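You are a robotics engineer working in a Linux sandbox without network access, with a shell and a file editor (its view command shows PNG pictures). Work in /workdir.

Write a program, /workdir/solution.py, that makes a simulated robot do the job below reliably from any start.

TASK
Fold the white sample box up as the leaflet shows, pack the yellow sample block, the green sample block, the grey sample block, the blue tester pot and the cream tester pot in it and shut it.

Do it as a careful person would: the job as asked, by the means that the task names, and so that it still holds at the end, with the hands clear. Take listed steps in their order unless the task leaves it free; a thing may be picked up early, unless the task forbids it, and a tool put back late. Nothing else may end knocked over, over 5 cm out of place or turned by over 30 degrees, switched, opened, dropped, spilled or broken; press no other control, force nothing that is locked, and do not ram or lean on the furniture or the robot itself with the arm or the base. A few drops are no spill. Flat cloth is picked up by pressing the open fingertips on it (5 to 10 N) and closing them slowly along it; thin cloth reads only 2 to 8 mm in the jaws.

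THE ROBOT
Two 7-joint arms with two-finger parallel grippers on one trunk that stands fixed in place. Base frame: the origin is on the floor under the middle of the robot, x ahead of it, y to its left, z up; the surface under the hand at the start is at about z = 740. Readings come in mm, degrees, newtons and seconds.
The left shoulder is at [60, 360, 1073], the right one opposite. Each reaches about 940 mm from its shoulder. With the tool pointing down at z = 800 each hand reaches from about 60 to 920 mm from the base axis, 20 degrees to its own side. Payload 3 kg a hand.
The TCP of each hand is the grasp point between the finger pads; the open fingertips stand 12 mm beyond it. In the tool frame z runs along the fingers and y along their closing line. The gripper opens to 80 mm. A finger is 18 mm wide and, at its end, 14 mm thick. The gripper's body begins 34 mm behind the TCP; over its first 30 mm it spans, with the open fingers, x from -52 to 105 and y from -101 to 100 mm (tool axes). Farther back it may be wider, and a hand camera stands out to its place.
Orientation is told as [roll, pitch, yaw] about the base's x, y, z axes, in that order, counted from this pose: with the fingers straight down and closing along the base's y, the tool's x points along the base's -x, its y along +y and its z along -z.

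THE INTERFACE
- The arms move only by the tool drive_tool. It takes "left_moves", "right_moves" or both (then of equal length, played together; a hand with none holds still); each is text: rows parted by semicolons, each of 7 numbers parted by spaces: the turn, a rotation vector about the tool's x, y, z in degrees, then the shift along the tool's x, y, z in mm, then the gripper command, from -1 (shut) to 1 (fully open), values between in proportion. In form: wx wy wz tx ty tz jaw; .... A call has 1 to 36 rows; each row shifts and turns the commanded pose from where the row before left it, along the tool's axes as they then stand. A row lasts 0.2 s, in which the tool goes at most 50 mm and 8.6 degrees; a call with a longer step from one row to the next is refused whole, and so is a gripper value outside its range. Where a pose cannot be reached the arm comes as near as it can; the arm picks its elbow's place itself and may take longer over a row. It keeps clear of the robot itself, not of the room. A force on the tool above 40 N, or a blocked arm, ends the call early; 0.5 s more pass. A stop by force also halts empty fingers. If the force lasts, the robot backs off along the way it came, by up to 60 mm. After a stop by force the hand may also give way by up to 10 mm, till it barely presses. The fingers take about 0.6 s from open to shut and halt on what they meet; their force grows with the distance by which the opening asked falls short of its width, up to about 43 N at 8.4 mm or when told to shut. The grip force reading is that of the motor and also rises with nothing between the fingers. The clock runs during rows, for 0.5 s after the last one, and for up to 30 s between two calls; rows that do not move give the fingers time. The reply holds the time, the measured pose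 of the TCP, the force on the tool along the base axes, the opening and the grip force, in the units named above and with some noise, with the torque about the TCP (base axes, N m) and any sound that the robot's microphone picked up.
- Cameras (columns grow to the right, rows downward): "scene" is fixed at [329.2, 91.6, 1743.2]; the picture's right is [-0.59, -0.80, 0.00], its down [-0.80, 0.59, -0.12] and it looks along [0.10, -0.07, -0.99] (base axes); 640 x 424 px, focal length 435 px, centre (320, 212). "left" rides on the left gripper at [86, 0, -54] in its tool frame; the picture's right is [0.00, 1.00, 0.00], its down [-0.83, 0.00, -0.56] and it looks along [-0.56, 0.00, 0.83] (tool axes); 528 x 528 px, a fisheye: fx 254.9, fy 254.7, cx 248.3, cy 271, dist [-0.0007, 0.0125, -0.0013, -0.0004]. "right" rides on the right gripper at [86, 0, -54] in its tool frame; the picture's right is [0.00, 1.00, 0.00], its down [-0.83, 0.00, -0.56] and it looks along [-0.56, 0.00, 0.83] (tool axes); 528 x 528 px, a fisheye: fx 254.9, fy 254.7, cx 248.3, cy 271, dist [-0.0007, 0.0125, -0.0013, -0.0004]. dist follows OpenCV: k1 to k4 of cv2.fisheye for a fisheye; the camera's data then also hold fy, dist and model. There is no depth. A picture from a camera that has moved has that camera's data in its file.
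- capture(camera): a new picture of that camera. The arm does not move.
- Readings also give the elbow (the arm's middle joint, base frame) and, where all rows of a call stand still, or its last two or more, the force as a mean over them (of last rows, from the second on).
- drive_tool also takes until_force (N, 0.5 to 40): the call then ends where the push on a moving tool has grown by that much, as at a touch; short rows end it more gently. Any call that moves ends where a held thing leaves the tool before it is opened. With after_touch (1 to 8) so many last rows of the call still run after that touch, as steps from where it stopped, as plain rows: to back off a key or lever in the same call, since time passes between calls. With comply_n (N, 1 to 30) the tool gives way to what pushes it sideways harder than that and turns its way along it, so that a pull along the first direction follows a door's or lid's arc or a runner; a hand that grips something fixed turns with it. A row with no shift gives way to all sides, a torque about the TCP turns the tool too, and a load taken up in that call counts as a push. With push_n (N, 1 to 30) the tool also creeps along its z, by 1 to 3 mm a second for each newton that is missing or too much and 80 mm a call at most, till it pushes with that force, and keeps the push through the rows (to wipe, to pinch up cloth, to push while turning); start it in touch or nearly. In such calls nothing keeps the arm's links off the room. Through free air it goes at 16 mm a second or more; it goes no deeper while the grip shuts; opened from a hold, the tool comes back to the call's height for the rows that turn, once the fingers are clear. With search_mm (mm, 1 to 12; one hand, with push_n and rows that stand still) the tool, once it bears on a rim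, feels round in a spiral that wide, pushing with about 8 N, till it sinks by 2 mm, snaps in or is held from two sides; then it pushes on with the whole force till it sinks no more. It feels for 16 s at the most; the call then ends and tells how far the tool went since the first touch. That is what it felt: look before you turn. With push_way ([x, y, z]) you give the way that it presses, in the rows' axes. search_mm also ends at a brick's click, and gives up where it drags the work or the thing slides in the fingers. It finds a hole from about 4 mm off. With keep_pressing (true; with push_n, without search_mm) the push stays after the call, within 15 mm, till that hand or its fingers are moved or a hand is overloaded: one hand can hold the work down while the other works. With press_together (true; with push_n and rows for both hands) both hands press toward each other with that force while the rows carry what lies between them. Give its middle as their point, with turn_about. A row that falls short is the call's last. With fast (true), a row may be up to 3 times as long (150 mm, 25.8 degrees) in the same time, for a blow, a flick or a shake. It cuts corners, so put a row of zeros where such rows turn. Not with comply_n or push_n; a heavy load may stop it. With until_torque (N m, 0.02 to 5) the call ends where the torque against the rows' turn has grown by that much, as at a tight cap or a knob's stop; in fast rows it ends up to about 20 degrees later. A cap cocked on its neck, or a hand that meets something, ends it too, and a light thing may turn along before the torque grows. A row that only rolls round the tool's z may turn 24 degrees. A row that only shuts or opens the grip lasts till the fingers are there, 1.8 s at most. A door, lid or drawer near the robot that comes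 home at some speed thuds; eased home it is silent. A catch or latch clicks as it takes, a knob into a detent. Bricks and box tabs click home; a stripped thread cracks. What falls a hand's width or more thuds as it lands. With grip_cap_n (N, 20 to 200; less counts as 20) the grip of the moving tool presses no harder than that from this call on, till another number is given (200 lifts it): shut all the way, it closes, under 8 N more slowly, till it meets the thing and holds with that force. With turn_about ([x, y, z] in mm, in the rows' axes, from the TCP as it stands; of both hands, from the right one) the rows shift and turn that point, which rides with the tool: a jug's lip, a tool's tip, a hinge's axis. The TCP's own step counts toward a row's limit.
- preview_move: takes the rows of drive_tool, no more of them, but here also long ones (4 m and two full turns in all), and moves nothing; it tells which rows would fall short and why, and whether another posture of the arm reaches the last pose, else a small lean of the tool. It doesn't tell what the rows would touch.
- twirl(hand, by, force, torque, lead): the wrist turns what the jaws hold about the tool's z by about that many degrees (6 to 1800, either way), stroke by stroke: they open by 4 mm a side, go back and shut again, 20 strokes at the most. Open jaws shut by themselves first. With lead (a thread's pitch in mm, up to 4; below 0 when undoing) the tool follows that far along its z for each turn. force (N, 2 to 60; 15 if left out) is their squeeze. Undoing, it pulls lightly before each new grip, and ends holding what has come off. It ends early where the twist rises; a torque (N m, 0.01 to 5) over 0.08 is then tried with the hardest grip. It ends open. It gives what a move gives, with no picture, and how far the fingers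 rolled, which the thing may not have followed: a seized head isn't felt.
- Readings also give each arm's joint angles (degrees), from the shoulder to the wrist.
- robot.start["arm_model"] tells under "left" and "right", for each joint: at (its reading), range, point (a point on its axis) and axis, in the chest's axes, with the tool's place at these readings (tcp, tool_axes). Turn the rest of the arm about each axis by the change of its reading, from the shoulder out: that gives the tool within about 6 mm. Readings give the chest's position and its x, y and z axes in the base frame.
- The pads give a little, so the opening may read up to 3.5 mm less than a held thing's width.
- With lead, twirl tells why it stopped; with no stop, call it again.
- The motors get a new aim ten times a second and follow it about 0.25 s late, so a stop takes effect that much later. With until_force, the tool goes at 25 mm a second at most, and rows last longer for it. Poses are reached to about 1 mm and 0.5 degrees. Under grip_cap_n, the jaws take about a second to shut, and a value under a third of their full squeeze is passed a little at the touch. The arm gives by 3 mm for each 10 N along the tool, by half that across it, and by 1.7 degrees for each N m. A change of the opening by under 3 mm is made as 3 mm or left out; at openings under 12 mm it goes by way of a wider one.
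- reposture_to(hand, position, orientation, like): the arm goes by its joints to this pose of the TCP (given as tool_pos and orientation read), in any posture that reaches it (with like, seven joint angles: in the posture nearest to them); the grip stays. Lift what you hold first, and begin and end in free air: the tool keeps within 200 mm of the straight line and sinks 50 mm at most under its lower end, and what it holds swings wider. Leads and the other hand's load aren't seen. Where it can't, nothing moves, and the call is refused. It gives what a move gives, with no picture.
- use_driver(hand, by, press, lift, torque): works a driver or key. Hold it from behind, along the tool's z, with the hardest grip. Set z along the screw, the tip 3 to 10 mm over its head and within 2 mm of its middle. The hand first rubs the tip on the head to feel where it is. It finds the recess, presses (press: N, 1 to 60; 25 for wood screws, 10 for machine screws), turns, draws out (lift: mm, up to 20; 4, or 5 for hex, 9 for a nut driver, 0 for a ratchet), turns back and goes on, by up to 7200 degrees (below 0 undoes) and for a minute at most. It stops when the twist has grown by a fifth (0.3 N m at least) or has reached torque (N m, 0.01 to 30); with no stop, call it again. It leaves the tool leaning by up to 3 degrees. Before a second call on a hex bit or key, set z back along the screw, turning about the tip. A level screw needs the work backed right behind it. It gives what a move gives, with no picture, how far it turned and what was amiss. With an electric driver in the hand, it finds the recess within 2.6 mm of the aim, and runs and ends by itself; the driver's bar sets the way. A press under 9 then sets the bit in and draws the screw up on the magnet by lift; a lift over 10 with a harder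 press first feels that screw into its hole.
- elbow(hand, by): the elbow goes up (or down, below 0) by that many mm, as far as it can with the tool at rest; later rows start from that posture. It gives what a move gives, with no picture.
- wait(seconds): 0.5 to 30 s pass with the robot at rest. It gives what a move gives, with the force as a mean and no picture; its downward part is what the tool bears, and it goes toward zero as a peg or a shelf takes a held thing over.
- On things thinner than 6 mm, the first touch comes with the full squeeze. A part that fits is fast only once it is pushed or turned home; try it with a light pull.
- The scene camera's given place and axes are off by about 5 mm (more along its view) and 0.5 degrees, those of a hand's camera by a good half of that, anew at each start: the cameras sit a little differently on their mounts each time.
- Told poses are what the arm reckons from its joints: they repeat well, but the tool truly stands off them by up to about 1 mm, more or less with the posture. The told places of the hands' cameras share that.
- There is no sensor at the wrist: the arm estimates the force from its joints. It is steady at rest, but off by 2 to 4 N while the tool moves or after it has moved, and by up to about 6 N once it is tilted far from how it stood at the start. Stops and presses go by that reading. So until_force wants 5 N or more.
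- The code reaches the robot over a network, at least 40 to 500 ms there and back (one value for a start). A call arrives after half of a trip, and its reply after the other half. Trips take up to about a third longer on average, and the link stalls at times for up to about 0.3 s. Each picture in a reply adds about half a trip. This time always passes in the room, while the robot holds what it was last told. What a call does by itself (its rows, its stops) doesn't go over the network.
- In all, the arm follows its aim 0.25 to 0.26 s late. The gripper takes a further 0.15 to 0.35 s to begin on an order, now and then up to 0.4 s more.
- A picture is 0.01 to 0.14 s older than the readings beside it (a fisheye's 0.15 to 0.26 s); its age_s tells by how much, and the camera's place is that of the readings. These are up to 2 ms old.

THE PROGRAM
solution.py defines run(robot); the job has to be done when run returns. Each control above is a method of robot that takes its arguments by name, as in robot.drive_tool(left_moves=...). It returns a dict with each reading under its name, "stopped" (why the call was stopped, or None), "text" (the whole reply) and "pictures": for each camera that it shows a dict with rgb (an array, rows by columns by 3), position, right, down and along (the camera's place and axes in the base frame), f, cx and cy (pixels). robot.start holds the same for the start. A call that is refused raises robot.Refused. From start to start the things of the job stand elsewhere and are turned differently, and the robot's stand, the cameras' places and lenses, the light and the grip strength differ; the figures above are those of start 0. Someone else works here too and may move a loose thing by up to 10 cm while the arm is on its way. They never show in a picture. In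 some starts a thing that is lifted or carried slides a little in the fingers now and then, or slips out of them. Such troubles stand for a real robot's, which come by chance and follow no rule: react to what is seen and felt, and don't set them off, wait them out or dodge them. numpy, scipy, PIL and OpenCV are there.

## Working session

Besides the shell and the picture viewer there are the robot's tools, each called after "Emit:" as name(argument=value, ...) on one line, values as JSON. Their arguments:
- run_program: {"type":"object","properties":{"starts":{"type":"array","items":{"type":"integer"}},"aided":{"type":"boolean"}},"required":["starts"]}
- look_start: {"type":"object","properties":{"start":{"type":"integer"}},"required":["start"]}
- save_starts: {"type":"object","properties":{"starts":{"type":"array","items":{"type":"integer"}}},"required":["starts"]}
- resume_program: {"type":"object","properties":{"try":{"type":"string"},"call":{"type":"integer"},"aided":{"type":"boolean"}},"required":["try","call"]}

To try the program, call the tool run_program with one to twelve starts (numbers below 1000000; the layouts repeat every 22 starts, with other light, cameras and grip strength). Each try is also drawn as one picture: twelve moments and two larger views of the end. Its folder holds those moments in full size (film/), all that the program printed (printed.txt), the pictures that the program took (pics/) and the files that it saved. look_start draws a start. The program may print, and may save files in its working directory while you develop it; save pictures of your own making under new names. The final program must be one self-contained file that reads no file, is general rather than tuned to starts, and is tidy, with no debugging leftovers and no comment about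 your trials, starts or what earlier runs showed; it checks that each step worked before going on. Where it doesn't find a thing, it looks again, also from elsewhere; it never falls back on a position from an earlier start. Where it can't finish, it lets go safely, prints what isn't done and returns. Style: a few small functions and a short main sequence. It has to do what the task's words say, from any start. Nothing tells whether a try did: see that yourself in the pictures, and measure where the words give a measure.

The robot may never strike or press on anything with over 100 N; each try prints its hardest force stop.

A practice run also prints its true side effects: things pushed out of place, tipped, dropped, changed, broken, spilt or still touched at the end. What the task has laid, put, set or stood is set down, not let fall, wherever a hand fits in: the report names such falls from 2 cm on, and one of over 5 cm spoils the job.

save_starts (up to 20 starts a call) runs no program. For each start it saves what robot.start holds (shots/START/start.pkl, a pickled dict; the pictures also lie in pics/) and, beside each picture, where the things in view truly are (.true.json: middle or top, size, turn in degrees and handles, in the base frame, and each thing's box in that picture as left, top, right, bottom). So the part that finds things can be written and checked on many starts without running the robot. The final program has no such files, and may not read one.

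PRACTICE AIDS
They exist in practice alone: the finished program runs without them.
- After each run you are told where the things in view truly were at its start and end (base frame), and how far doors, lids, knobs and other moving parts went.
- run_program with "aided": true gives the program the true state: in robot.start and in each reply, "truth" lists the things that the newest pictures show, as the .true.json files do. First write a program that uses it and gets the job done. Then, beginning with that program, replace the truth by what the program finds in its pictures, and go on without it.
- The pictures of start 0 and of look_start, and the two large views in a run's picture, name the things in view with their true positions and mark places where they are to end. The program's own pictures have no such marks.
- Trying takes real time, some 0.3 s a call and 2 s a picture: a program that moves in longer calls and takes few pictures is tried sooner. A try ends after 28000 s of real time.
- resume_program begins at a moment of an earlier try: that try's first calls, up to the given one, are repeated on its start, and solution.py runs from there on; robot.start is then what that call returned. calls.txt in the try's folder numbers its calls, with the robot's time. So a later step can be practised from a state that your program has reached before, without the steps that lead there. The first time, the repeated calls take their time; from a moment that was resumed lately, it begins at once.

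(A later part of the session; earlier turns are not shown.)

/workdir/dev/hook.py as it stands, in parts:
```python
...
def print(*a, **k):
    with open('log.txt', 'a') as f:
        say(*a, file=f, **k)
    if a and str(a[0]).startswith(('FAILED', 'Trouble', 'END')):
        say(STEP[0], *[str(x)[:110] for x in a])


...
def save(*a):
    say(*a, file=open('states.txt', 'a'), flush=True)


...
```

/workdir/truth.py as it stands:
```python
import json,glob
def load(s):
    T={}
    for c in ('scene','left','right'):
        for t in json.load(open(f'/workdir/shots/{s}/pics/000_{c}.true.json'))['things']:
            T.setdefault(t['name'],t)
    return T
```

```bash
cd /workdir; cat dev/hook.py; cat dev/dry2.py; (N=6 ./dall 1 5 > /tmp/dall_a.txt 2>&1 &)
```

```text
# ================================================================ DEV HOOK
import json, time, traceback
TRUTH, CALLS, CLOCK, SHOWN = {}, [0], [0], {}


say = print


def print(*a, **k):
    with open('log.txt', 'a') as f:
        say(*a, file=f, **k)
    if a and str(a[0]).startswith(('FAILED', 'Trouble', 'END')):
        say(STEP[0], *[str(x)[:110] for x in a])


STEP, BENCH = [0], []


def peek(tag, arm):
    if PEEK:
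        r = arm.bench.robot.wait(seconds=.5)
        for a in arm.bench.arms:
            arm.bench.robot.capture(camera=a.name)
        print('     ', tag, 'tip', np.round(arm.bench.box.local(arm.pose[0] + arm.pose[1][:, 2] * TIP), 1), 'w', arm.width, 'F', np.round(r[arm.name + '_wrist_force']), end='')
        hinges()


def note(tag, *v):
    print('   ', tag, *[np.round(x, 1) if not isinstance(x, str) else x for x in v])


class Spy:
    def __init__(self, robot):
        self.r, self.start, self.Refused = robot, robot.start, robot.Refused

    def __getattr__(self, name):
        def call(**k):
            r = getattr(self.r, name)(**k)
            CALLS[0] += 1
            CLOCK[0] = r.get('time_s', CLOCK[0])
            if name != 'capture' and BENCH and BENCH[0].box:
                b, f = BENCH[0], [f for f in traceback.extract_stack() if f.name not in ('call', 'move', 'grip', 'touch', 'press', 'g')][-1]
                line = '%d %s:%d ' % (CALLS[0], f.name, f.lineno)
                for tag, a in (('F', b.front), ('B', b.back)) if hasattr(b, 'front') else ():
                    p, o = np.array(r[a.name + '_tool_pos']), r[a.name + '_orientation']
                    p = b.box.local(p + (Rotation.from_euler('xyz', o, degrees=True).as_matrix() @ DOWN)[:, 2] * TIP)
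                    if p[2] < 300:
                        line += '%s(%.1f %.1f %.1f) w%.1f f[%d %d %d] ' % (tag, *p, r[a.name + '_gripper_width'], *np.round(np.array(r[a.name + '_wrist_force']) @ b.box.axes))
                say(line + str(r['stopped'] or '')[:260], file=open('replies.txt', 'a'))
            if name == 'capture':
                TRUTH.update({t['name']: dict(t, at=CALLS[0]) for t in r.get('truth', [])})
            if (r.get('stopped') and ('until_force' not in k or 'its limit' in r['text'])) or 'out of reach' in r['text']:
                print('    !! call', CALLS[0], ['%s:%d' % (f.name, f.lineno) for f in traceback.extract_stack()[-4:-2]], str(r['stopped'])[:70], [l[:150] for l in r['text'].split('\n') if 'out of reach' in l])
            if 'heard' in r['text']:
                print('    >> call', CALLS[0], [l for l in r['text'].split('\n') if 'heard' in l])
            return r
        return call


def hinges():
    b = TRUTH.get('white sample box')
    if b:
        now = {''.join(w[0] for w in n[17:].split()): round(t.get('now', 0)) for n, t in sorted(TRUTH.items()) if n.startswith('white sample box ')}
        now['tilt'] = round(b['tilt'])
        print('', *['%s=%d' % (k, v) for k, v in now.items() if abs(v - SHOWN.get(k, 0)) > 1], end='')
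        SHOWN.update({k: v for k, v in now.items() if abs(v - SHOWN.get(k, 0)) > 1})
    print()


def err(name, x, y, yaw, period=360):
    t = TRUTH.get(name)
    return '%s(%.1f %.1f %.1f)' % (name.split()[0], x - t['centre'][0], y - t['centre'][1], wrap(yaw - t['yaw'], period)) if t else ''


def spy(owner, name, after):
    f = owner[name] if isinstance(owner, dict) else getattr(owner, name)

    def g(*a, **k):
        r = f(*a, **k)
        after(r, *a)
        return r
    g.__name__ = name
    owner.__setitem__(name, g) if isinstance(owner, dict) else setattr(owner, name, g)


SCORE, SCORES = [0], []
spy(globals(), 'fit', lambda r, *a: SCORE.__setitem__(0, r[1]))
spy(Bench, 'find_box', lambda r, b, *a: (print('    call', CALLS[0], 'box', np.round([r.x, r.y, r.yaw], 1), *SCORES, err('white sample box', r.x, r.y, r.yaw, 180)[5:], end=''), hinges(), SCORES.clear()))
def items_seen(r, b, *a):
    bad = [err(n, i.frame.x, i.frame.y, i.frame.yaw * i.block, 180 if i.block else 1e-3) for n, i in b.items.items() if n in TRUTH and np.hypot(*(i.frame.origin[:2] - TRUTH[n]['centre'][:2])) > 5.5]
    if bad or len(b.items) + len(b.packed) < 5:
        print('    items', len(b.items), *bad)


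spy(Bench, 'find_items', items_seen)
spy(Bench, 'fit_box', lambda r, b, v, shape, far, step: SCORES.append('%d:%.2f' % (far, r[1])))
spy(Bench, 'find_leaflet', lambda r, b, f: note('leaflet', [b.leaflet.x, b.leaflet.y, b.leaflet.yaw], SCORE[0] * 10))
spy(Bench, 'tour', lambda r, b, a: note('tour', a.name))
spy(Bench, 'find_end', lambda r, b: note('end', b.end))
spy(globals(), 'calibrate', lambda r, *a: note('mount', r))
spy(globals(), 'take', lambda r, b, arm, item, *a: note('took', item.name, arm.name, arm.width, err(item.name, b.items[item.name].frame.x, b.items[item.name].frame.y, b.items[item.name].frame.yaw, 180)))


def save(*a):
    say(*a, file=open('states.txt', 'a'), flush=True)


def dump(b):
    F = lambda f: f and [round(float(v), 2) for v in (f.x, f.y, f.yaw)] + [f.side]
    return json.dumps(dict(call=CALLS[0], leaflet=F(b.leaflet), end=float(b.end), box=F(b.box), upright=b.upright, packed=b.packed, clicks=b.clicks,
                           items={n: F(i.frame)[:3] for n, i in b.items.items()}, mounts=[np.round(a.mount, 2).tolist() for a in b.arms]))


def run(robot):
    b = Bench(Spy(robot))
    BENCH.append(b)
    if STATE:
        CALLS[0] = STATE['call']
        b.leaflet, b.box, b.upright, b.packed = Frame(*STATE['leaflet']), Frame(*STATE['box']), STATE['upright'], STATE['packed']
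        b.end = STATE['end']
        b.items = {n: Item(n, *v) for n, v in STATE['items'].items()}
        b.back, b.front = b.arms[::b.box.side]
        for a, m in zip(b.arms, STATE['mounts']):
            a.mount = np.array(m)
    if 'test' in globals():
        return test(b)
    for i, (name, step, *arguments) in list(enumerate(steps()))[FIRST:LAST + 1]:
        save('STATE', i, dump(b))
        STEP[0] = i
        print('==', i, name, 't=%d' % CLOCK[0], 'cpu=%d' % time.process_time())
        try:
            assert insist(b, step, *arguments)
        except Exception as e:
            print('FAILED', repr(e), [(f.name, f.lineno) for f in traceback.extract_tb(e.__traceback__)][1:])
            break
    else:
        b.rest()
        save('STATE', i + 1, dump(b))
    for c in ('left', 'right', 'scene'):
        b.robot.capture(camera=c)
    hinges()
    print('END', CALLS[0], *['%s=%d' % kv for kv in SHOWN.items()])
import os,sys,json,pickle,traceback; sys.path[:0]=['.','dev']
import glob,truth,numpy as np
from mock import Mock
LEAF=json.load(open('dev/leaf.json'))
def build():
    import os; G={'note':lambda *a:None,'peek':lambda *a:None,'YY':int(os.environ.get('YY',-160))}; exec(compile(''.join(open(f).read() for f in sorted(glob.glob('src/[a-e]_*.py'))),'sol','exec'),G); return G
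def dry(s,verbose=False):
    G=build(); T=truth.load(s); st=pickle.load(open(f'shots/{s}/start.pkl','rb')); Frame=G['Frame']; L=Frame(*LEAF[str(s%22)])
    m=Mock(st['left_joint angles'],st['right_joint angles'],(L(0,96,0)[:2],L.yaw)); B=G['Bench']; A=G['Arm']; cnt={'shift':0,'slide':0,'carry_tray':0}
    name=['']
    m.tag=lambda:name[0]+'/'+[f.name for f in traceback.extract_stack() if f.filename=='sol' and f.name not in('move','go','grip','touch','rise','press','approach','<lambda>')][-1]
    m.door={12:392,13:442,5:492,1:542,20:542}.get(s%22,392); B.find_end=lambda b:b.__dict__.update(end=m.door-52); import why; why.install(G)
    A.look=lambda a:None; B.find_leaflet=lambda b,f:setattr(b,'leaflet',L)
    def fb(b,shape): b.rest(); return b.box
    B.check_gone=lambda *a:None; B.confirm=lambda *a:(0,0)
    B.find_box=fb; G['fit']=lambda *a:(np.array([*T['white sample box']['centre'][:2],T['white sample box']['yaw']]),1); G['calibrate']=lambda *a:0
    b=B(m); b.clicks=1; b.items={n:G['Item'](n,*T[n]['centre'][:2],T[n]['yaw']) for n in G['COLOURS']}; B.find_items=lambda b:None
    G['fit_item']=lambda v,n,*a:b.items[n]
    rd=G['Panel'].read; G['Panel'].read=lambda p,arm:(max(rd(p,arm)[0],p.width+1),0.)
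    tk=G['take']; W=[3]
    def take(bench,arm,item,turn,way):
        if os.environ.get('V'): print(' ',name[0],item.name[:5],arm.name,turn,np.round([item.frame.x,item.frame.y,item.frame.yaw]),'->',way[-1][0].round())
        m.floor=item.width(turn); tk(bench,arm,item,turn,way)
    G['take']=take; pt=G['put']
    def put(arm,way):
        q0=arm.joints.round(); pl=[arm.plan(w) for w in way[-1:]]; pt(arm,way); m.floor=3
        if os.environ.get('V'): print('      q',q0,arm.joints.round())
    G['put']=put
    dt=m.drive_tool
    def drive(**k):
        if k.get('until_force')==8: k.pop('until_force')
        dt2=dt(**k)
        for h in m.w: dt2[h+'_gripper_width']=max(m.w[h],9 if k.get('grip_cap_n')==200 else m.floor)
        return dt2
    m.floor=3; m.drive_tool=drive
    for k in cnt:
        def w(*a,_f=G[k],_k=k): cnt[_k]+=1; return _f(*a)
        G[k]=w
    try:
        for i,(n,f,*a) in enumerate(G['steps']()): name[0]='%d %s'%(i,f.__name__); f(b,*a)
        b.rest(); r='ok'
    except G['Trouble'] as e: r='TROUBLE %s %s'%(name[0],e); print({n[:5]:np.round([i.frame.x,i.frame.y,i.frame.yaw]).tolist() for n,i in b.items.items()},b.box.origin)
    print(s,'side',b.box.side,'leaf',LEAF[str(s%22)],r,cnt); m.report(); sys.stdout.flush()
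for s in map(int,sys.argv[1:]): dry(s)
```

```bash
cd /workdir; cat dev/mock.py | head -90; cat dev/why.py; cat dev/leaf.json; sleep 200; cat /tmp/dall_a.txt
```

```text
"""Kinematic stand-in for the robot: follows rows by pseudo-inverse, records clearances."""
import sys, inspect, numpy as np
sys.path[:0]=['/workdir/dev']
from scipy.spatial.transform import Rotation as Rot
from ik import frames, postures, spheres, LIM, mir
DOWN=np.diag([-1.,1,-1])
BOXES=[((-24,-102,-100),(24,102,-34),'body'),((-52,-16,-86),(-22,16,-44),'block'),((22,-22,-80),(105,22,-34),'cam'),((-30,-90,-175),(30,0,-120),'grip')]
def boxpts(lo,hi,s=22):
    ax=[np.linspace(a,b,max(2,int((b-a)/s)+2)) for a,b in zip(lo,hi)]
    P=np.stack(np.meshgrid(*ax),-1).reshape(-1,3); return P[((P==lo)|(P==hi)).sum(1)>=2]
PTS=[boxpts(np.array(a),np.array(b)) for a,b,_ in BOXES]; PN=sum([[n]*len(p) for p,(_,_,n) in zip(PTS,BOXES)],[]); PTS=np.vstack(PTS)
def rx(a,k):
    c,s=np.cos(np.radians(a)),np.sin(np.radians(a))
    return np.array([[c,0,s],[0,1,0],[-s,0,c]]) if k==1 else np.array([[c,-s,0],[s,c,0],[0,0,1]])
OFF=[(0,0,0),(0,0,0),(0,0,0),(82.5,0,316),(-82.5,0,384),(0,0,0),(-88,0,0)]
def fkj(q):
    R=np.eye(3); p=np.array([60,-360,1073.]); A=[];O=[]
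    for i,k in enumerate((2,1,2,1,2,1,2)):
        p=p+R@OFF[i]; A.append(R[:,k]); O.append(p); R=R@rx(q[i],k)
    p=p+R[:,2]*207; A=np.array(A)
    return p,R,np.vstack([np.cross(A,p-np.array(O)).T/1000,A.T])
def follow(q,p,R):
    q=q.copy()
    for _ in range(30):
        p0,R0,J=fkj(q); e=np.r_[(p-p0)/1000,Rot.from_matrix(R@R0.T).as_rotvec()]
        if np.abs(e[:3]).max()<2e-4 and np.abs(e[3:]).max()<1e-3: return q,0
        for _ in range(3):
            d=np.degrees(J.T@np.linalg.solve(J@J.T+1e-5*np.eye(6),e)); d*=min(1,4/np.abs(d).max())
            bad=((q+d<LIM[:,0])|(q+d>LIM[:,1]))
            if not bad.any(): break
            J[:,bad]=0
        q=np.clip(q+d,LIM[:,0],LIM[:,1])
    return q,np.linalg.norm(e[:3])*1000+np.degrees(np.linalg.norm(e[3:]))
def shape(h,q):
    p,R,_=fkj(q); M=mir(h); C,r,n=spheres(h,q)
    return dict(p=M@p,R=M@R,C=C[0],r=r,n=n,P=(p+PTS@R.T)@M)
def boxd(s,P):
    L=(P-s['p'])@s['R']; D=[]
    for lo,hi,_ in BOXES:
        d=np.maximum(lo-L,L-hi); D.append(np.linalg.norm(np.maximum(d,0),axis=1)+np.minimum(d.max(1),0))
    return np.array(D)
def clear(a,b):
    out=[]; D=np.linalg.norm(a['C'][:,None]-b['C'][None],axis=2)-a['r'][:,None]-b['r']
    i,j=np.unravel_index(D.argmin(),D.shape); arm=(D.min(),a['n'][i]+'/'+b['n'][j])
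    for s,t in ((a,b),(b,a)):
        for D,nm in ((boxd(s,t['C'])-t['r'],t['n']),(boxd(s,t['P']),PN)):
            i,j=np.unravel_index(D.argmin(),D.shape); out.append((D.min(),BOXES[i][2]+'/'+nm[j]))
    return arm,min(out)
def leafd(s,leaf):
    (cx,cy),yaw=leaf; R=rx(yaw,2); P=np.vstack([s['C'],s['P'],s['p']]); r=np.r_[s['r'],np.zeros(len(PTS)),12]
    L=(P-[cx,cy,740])@R   # front foot at local y=-96, leaning back to y=+34 at z=265
    u=np.array([0,130,265])/295.2; n=np.array([0,-265,130])/295.2; L=L-[0,-96,0]
    d=np.stack([np.abs(L[:,0])-210,np.abs(L@u-147.6)-147.6,np.abs(L@n+4)-4],1)
    D=np.linalg.norm(np.maximum(d,0),axis=1)+np.minimum(d.max(1),0)-r; i=D.argmin()
    return D[i],(s['n']+PN+['tcp'])[i]
class Mock:
    door=392
    class Refused(Exception): pass
    def __init__(s,ql,qr,leaf=None,depth=1):
        s.q={'left':np.array(ql,float),'right':np.array(qr,float)}; s.w={'left':80,'right':80}; s.leaf=leaf; s.rec={}; s.depth=depth
        s.sh={h:shape(h,s.q[h]) for h in s.q}; s.cmd={h:s.pose(h) for h in s.q}; s.start=s.reply()
    def pose(s,h):
        p,R,_=fkj(s.q[h]); M=mir(h); return M@p,M@R@M
    def reply(s,stopped=None):
        r={'stopped':stopped,'text':'','time_s':0,'truth':[],'pictures':{}}
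        for h in s.q:
            p,R=s.pose(h); r.update({h+'_tool_pos':p.tolist(),h+'_orientation':Rot.from_matrix(R@DOWN).as_euler('xyz',degrees=True).tolist(),h+'_wrist_force':[0,0,0],h+'_ft_torque':[0,0,0],h+'_gripper_width':s.w[h],h+'_joint angles':s.q[h].tolist(),h+'_finger_force':0})
        return r
    def tag(s):
        f=sys._getframe(); st=[]
        while f:
            if f.f_code.co_filename=='sol': st.append(f)
            f=f.f_back
        st=st[::-1]; d=min(s.depth,len(st)-1)
        return '%s:%d %s'%(st[d-1].f_code.co_name,st[d-1].f_lineno,st[d].f_code.co_name)
    def check(s,h,tag,err=0):
        s.sh[h]=shape(h,s.q[h]); q=s.q[h]; arm,hand=clear(s.sh['left'],s.sh['right']); R=s.rec.setdefault(tag,{})
        E=frames(q)[1][0][0]
        v={'arm':arm,'hand':hand,'lim':(np.minimum(q-LIM[:,0],LIM[:,1]-q).min(),h[0]+str(np.minimum(q-LIM[:,0],LIM[:,1]-q).argmin()+1)),'q4':(q[3],h[0]),'q6':(abs(q[5]) if abs(q[4])<45 else 45,h[0]),'err':(-err,h[0])}
        sh=s.sh[h]; P=np.vstack([sh['C'],sh['P']]); r=np.r_[sh['r'],np.zeros(len(PTS))]; sg=np.sign(s.leaf[1]); vv=((P-[*s.leaf[0],0])@rx(s.leaf[1],2))[:,1]
        v['door']=((np.hypot(np.maximum(0,s.door-sg*P[:,1]),np.maximum(0,np.abs(P[:,0]+90*sg-s.leaf[0][0])-22))-r).min(),h[0]); v['side']=((np.maximum(992-s.door+sg*P[:,1],P[:,2]-740-np.clip(361+vv,130,265))-r).min(),h[0])
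        if s.leaf: d,n=leafd(s.sh[h],s.leaf); v['leaf']=(d,h[0]+n)
        for k,x in v.items():
            if k not in R or x[0]<R[k][0]: R[k]=(x[0],x[1]+'@'+h[0]+sys._getframe(1).f_code.co_name[0]+'%d'%(s.pose(h)[0][2]-740))
    def drive_tool(s,left_moves=None,right_moves=None,until_force=None,**kw):
        tag=s.tag()
        for h,txt in (('left',left_moves),('right',right_moves)):
            if not txt: continue
            rows=[list(map(float,r.split())) for r in txt.split(';')]; assert len(rows)<=36
            for i,v in enumerate(rows):
import numpy as np
from scipy.spatial.distance import cdist
def install(G):
    A=G['Arm']; go=A.go
    def explain(self,poses,beside):
        opts=[G['postures'](self.mirror@p,self.mirror@R@self.mirror) for p,R in poses]
        print('  ',self.name,np.round(poses[0][0]),[len(o) for o in opts],'hand',[round(self.bench.off_fixtures(p+G['HAND']@R.T).min()) for p,R in poses])
        if not all(map(len,opts)): return
        q=st=opts[0]; parts=[]; r=G['RADII']; L=G['LIMITS']; gaps=G['gaps']
        def comp(q):
            c,h=(p@self.mirror for p in G['balls'](q)); o,oh=(p@self.other.mirror for p in G['balls'](beside[None]))
            return np.array([(self.bench.off_fixtures(c)-r).min(1),((gaps(c,o)-r).min(2)-5-r).min(1),3*np.minimum((gaps(h,o)-r).min((1,2)),(gaps(c,oh).min(2)-r).min(1)),3*np.minimum(q-L[0],L[1]-q).min(1),3*(q[:,3]-30),8+abs(q[:,5])])
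        for l in opts: q=l[cdist(q,l).argmin(1)]; parts.append(comp(q))
        P=np.min(parts,0); W=np.argmin(parts,0); T=np.min([comp(st+s*(self.joints-st)) for s in (.2,.4,.6,.8)],0)+10; N='fix arm hand lim q4 q6'.split()
        for i in [np.argmax(np.minimum(P,T+5).min(0)-999*(f*st[:,1]<0)) for f in (1,-1)]: print('     q',st[i].round().astype(int),'el',(G['balls'](st[i:i+1])[0][0,2]@self.mirror).round().astype(int),*['%s@%d=%d'%(n,w,v) for n,v,w in zip(N,P[:,i],W[:,i]) if v<25],*['T%s=%d'%(n,v) for n,v in zip(N,T[:,i]) if v<20])
    def go2(self,pose,*later,**k):
        try: go(self,pose,*later,**k)
        except G['Trouble']:
            explain(self,(pose,*later),self.other.joints)
            if k.get('then'):
                q=self.plan(pose,*later,travel=True,then=k['then'])[0]
                p,R=later[-1]; l=G['postures'](self.mirror@p,self.mirror@R@self.mirror)
                if q is not None: q=l[cdist(q[None],l).argmin()]; print('     now',self.other.joints.round()); print('     holder',q.round().astype(int)); explain(self.other,G['from_above'](k['then']),q)
            raise
    A.go=go2
{"0": [715, 31, -94.0], "1": [452, 125, 85.0], "2": [701, -27, -87.0], "3": [812, -42, -86], "4": [688, -40, -91.0], "5": [502, 42, 98.0], "6": [849, 88, -82], "7": [709, 98, -92], "8": [816, 57, -90.0], "9": [703, 57, -85.0], "10": [708, -81, -93], "11": [754, 43, -89.0], "12": [447, -2, 98.0], "13": [445, 39, 92.0], "14": [727, -2, -89.0], "15": [814, 19, -93], "16": [733, -24, -94.0], "17": [758, 51, -90], "18": [745, -150, -84], "19": [745, -18, -93], "20": [447, 149, 93.0], "21": [742, -89, -83]}{'yello': [447.0, -153.0, -168.0], 'green': [512.0, 9.0, -95.0], 'grey ': [513.0, 130.0, 85.0], 'blue ': [599.0, 259.0, 72.0], 'cream': [594.0, 326.0,
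1 side -1 leaf [452, 125, 85.0] TROUBLE 2 fold_side the right arm has no room {'shift': 2, 'slide': 1, 'carry_tray': 0}
   1 fold_side/overbend | leaf 7 lbody@ld16;
{'yello': [591.0, -158.0, 98.0], 'green': [593.0, -248.0, 98.0], 'grey ': [569.0, 22.0, 0.0], 'blue ': [564.0, 101.0, 188.0], 'cream': [536.0, 229.0, 
5 side 1 leaf [502, 42, 98.0] TROUBLE 1 fold_side the left arm has no room {'shift': 4, 'slide': 1, 'carry_tray': 0}
   1 fold_side/put | leaf 9 lplate@ld19;
```

```bash
cd /workdir; cat /tmp/dry1.txt | cut -c1-200; cat /tmp/dry5.txt | cut -c1-200; cat dev/dry3.py
```

```text
   right [646. -41. 950.] [152, 152, 152, 148, 148, 148, 148, 148, 148, 148, 148] hand [202, 181, 159, 138, 116, 116, 116, 116, 116, 116, 116]
     q [ 74  42 -57  98  45  61 -83] el [ 193 -144 1279]
     q [-106  -42  123   98   45   61  -83] el [ 193 -144 1279]
     now [-2. 13.  9. 92. -2. 74.  7.]
     holder [-15  68  53  92 -62  50 -25]
   left [828.  86. 950.] [68, 64, 52, 0, 0, 112] hand [349, 330, 310, 291, 272, 206]
{'yello': [447.0, -153.0, -168.0], 'green': [512.0, 9.0, -95.0], 'grey ': [513.0, 130.0, 85.0], 'blue ': [599.0, 259.0, 72.0], 'cream': [594.0, 326.0, 15.0]} [683.14614725  23.8        740.        ]
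1 side -1 leaf [452, 125, 85.0] TROUBLE 2 fold_side the right arm has no room {'shift': 2, 'slide': 1, 'carry_tray': 0}
   1 fold_side/overbend | leaf 7 lbody@ld16;
   left [777.  16. 950.] [76, 76, 76, 68, 52, 52, 52, 52, 52, 52, 52] hand [256, 235, 214, 192, 171, 171, 171, 171, 171, 171, 171]
     q [ 22  55   5  52   0  70 -57] el [ 341  238 1186] fix@4=-14 q4@4=21
     q [-148  -56  166   52   17   71  -63] el [ 331  215 1183] fix@4=-22 lim@4=-19 q4@4=20
     now [-60.  41.  83.  91. -40.  85.  25.]
     holder [ 24  79   5  37   0  61 -57]
   right [ 629. -150.  950.] [272, 276, 276, 272, 268, 144] hand [106, 82, 58, 34, 10, 93]
     q [-44  42  69 112 -30  54 -61] el [ 282 -470 1286] arm@5=21
     q [ 133  -48 -107  111  -36   57  -57] el [ 289 -489 1268] arm@5=21 lim@5=21
{'yello': [591.0, -158.0, 98.0], 'green': [593.0, -248.0, 98.0], 'grey ': [569.0, 22.0, 0.0], 'blue ': [564.0, 101.0, 188.0], 'cream': [536.0, 229.0, 188.0]} [755.80110997 -56.2        740.        ]
5 side 1 leaf [502, 42, 98.0] TROUBLE 1 fold_side the left arm has no room {'shift': 4, 'slide': 1, 'carry_tray': 0}
   1 fold_side/put | leaf 9 lplate@ld19;
import sys,json,pickle; sys.path[:0]=['.','dev']
import numpy as np,glob
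from mock import Mock
import why; WHY=len(sys.argv)>5
from multiprocessing import Pool
SRC=compile(''.join(open(f).read() for f in sorted(glob.glob('src/[a-e]_*.py'))),'sol','exec')
st=pickle.load(open('shots/12/start.pkl','rb'))
import os; SIDES=eval(os.environ.get("S","(1,-1)"))
NEED={'arm':15,'hand':5,'lim':3,'q4':32,'q6':5,'leaf':5,'door':10}
def one(a):
    i,leaf,side,gap,y=a
    G={'note':lambda *a:None}; exec(SRC,G); Frame=G['Frame']; L=Frame(*leaf[:3])
    m=Mock(st['left_joint angles'],st['right_joint angles'],(L(0,96,0)[:2],L.yaw)); m.tag=lambda:'x'
    b=G['Bench'](m); b.leaflet=L; m.door=leaf[3]+(100 if side<0 and leaf[3]<400 else 0); b.end=m.door-52; yaw=G['wrap'](L.yaw+90,180); Y=y*side
    b.box=Frame(L.x-np.tan(np.radians(yaw))*(Y-L.y)+gap*np.sign(L.yaw),Y,yaw,side); b.back,b.front=b.arms[::side]
    rd=G['Panel'].read; G['Panel'].read=lambda p,arm:(max(rd(p,arm)[0],p.width+1),0.)
    G['Bench'].confirm=G['Bench'].check_gone=lambda *a:None; G['Bench'].find_box=lambda *a:b.box; b.clicks=1
    dt=m.drive_tool
    def drive(**k):
        r=dt(**k)
        for h in m.w: r[h+'_gripper_width']=max(m.w[h],9 if k.get('grip_cap_n')==200 else 3)
        return r
    m.drive_tool=drive
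    WHY and why.install(G)
    G['prepare']=lambda *a:b.box;
    n,f,*args=G['steps']()[i]
    try: b.rest(); m.rec={}; f(b,*args); b.rest()
    except G['Trouble'] as e: return '%9s'%('T'+str(e)[4])
    R=m.rec['x']; WHY and m.report()
    if R['err'][0]<-.5: return '%9s'%'err'
    k=min(NEED,key=lambda k:R[k][0]-NEED[k]); return '%9s'%('%s%+d'%(k,R[k][0]-NEED[k]))
if __name__=='__main__':
    ops,leafs,gaps,ys=map(eval,sys.argv[1:5])
    with Pool(2) as P:
        for i in ops:
            print('op',i,' y:',ys,'(side +1 | side -1)')
            for leaf in leafs:
                for gap in gaps:
                    r=P.map(one,[(i,leaf,side,gap,y) for side in SIDES for y in ys]); n=len(ys)
                    print(leaf[0],gap,''.join(r[:n]),' |',''.join(r[n:]))
```

Emit:
look_start(start=5)

```text
time_s: 0.0
left_tool_pos: [632.0, 270.5, 1035.8]
left_orientation: [0.0, 0.0, 0.0]
left_wrist_force: [0.0, 0.0, 0.0]
left_ft_torque: [0.0, 0.0, 0.0]
left_gripper_width: 80.1
left_finger_force: 0.1
left_joint angles: [4.8, 7.2, 4.2, 114.8, -0.6, 58.0, 9.3]
left_elbow: [181.1, 343.8, 1376.1]
right_tool_pos: [596.5, -226.6, 1033.0]
right_orientation: [0.0, 0.0, -0.1]
right_wrist_force: [0.0, 0.0, 0.0]
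right_ft_torque: [0.0, 0.0, 0.0]
right_gripper_width: 80.1
right_finger_force: 0.0
right_joint angles: [9.0, 3.1, 5.0, 120.6, -0.3, 56.3, 14.3]
right_elbow: [156.8, -337.0, 1384.1]
chest position: [-0.1, 0.0, 1073.0]
chest axes: [[1.0, -0.0002, 0.0], [0.0002, 1.0, 0.0], [0.0, 0.0, 1.0]]
pictures: runs/070_start5/pics/000_scene.png, runs/070_start5/pics/000_right.png, runs/070_start5/pics/000_left.png
```

View /workdir/runs/070_start5/pics/000_scene.png

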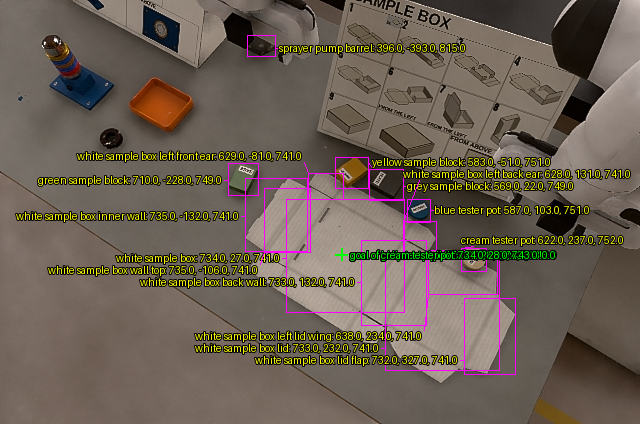

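```bash
cd /workdir; python3 - <<'E'
import truth
for s in (1,5,12,13,20):
    T=truth.load(s)
    print(s,[(n[:12],[round(v) for v in t['centre']],round(t['yaw'])) for n,t in T.items() if not n.startswith('white sample box ')])
E
```

```text
1 [('white sample', [734, 64, 742], 164), ('yellow sampl', [447, -153, 749], -168), ('green sample', [523, 6, 749], -103), ('grey sample ', [545, 124, 749], 68), ('blue tester ', [599, 259, 749], 72), ('cream tester', [594, 326, 749], 15), ('leaflet', [356, 133, 873], 85)]
5 [('white sample', [734, 27, 741], 0), ('yellow sampl', [583, -51, 751], 71), ('green sample', [710, -228, 749], -80), ('grey sample ', [569, 22, 749], 0), ('blue tester ', [587, 103, 751], 147), ('cream tester', [622, 237, 752], -9), ('sprayer pump', [396, -393, 815], 120)]Traceback (most recent call last):
  File "<stdin>", line 4, in <module>
KeyError: 'yaw'
```

```bash
cd /workdir; python3 - <<'E'
import truth,json
L=json.load(open('dev/leaf.json'))
for s in range(40):
    T=truth.load(s)
    o=[(n[:22],[round(v) for v in t.get('centre',t.get('top',[]))],[round(v) for v in t.get('size',[])]) for n,t in T.items() if not n.startswith('white sample box') and 'sample block' not in n and 'tester' not in n and n!='leaflet']
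    if o and (s%22 in (1,5,12,13,20) or s<8): print(s,L[str(s%22)],o)
E
python3 -c "
from PIL import Image
ims=[Image.open('/workdir/shots/%d/pics/000_%s.png'%(s,c)).convert('RGB') for s,c in ((5,'right'),(12,'right'),(20,'right'))]
W=Image.new('RGB',(528*3,400))
for i,m in enumerate(ims): W.paste(m,(528*i,0))
W.save('/tmp/a.png')"
```

```text
0 [715, 31, -94.0] [('utility room door leve', [866, -491, 1021], []), ('sprayer pump barrel', [804, 493, 815], [88, 72, 150])]
2 [701, -27, -87.0] [('sprayer pump barrel', [804, 393, 815], [88, 72, 150]), ('orange scrap tray', [540, 480, 752], [110, 90, 25])]
5 [502, 42, 98.0] [('sprayer pump barrel', [396, -393, 815], [88, 72, 150])]
7 [709, 98, -92] [('sprayer pump barrel', [804, 493, 815], [88, 72, 150]), ('orange scrap tray', [540, 580, 752], [110, 90, 25]), ('utility room door leve', [866, -491, 1021], []), ('worn piston seal', [420, 620, 747], [44, 44, 14])]
12 [447, -2, 98.0] [('utility room door leve', [284, 491, 1021], []), ('sprayer pump barrel', [346, -493, 815], [88, 72, 150])]
20 [447, 149, 93.0] [('sprayer pump barrel', [346, -343, 815], [88, 72, 150])]
23 [452, 125, 85.0] [('sprayer pump barrel', [346, -343, 815], [88, 72, 150])]
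27 [502, 42, 98.0] [('sprayer pump barrel', [396, -393, 815], [88, 72, 150])]
35 [445, 39, 92.0] [('sprayer pump barrel', [346, -443, 815], [88, 72, 150])]
```

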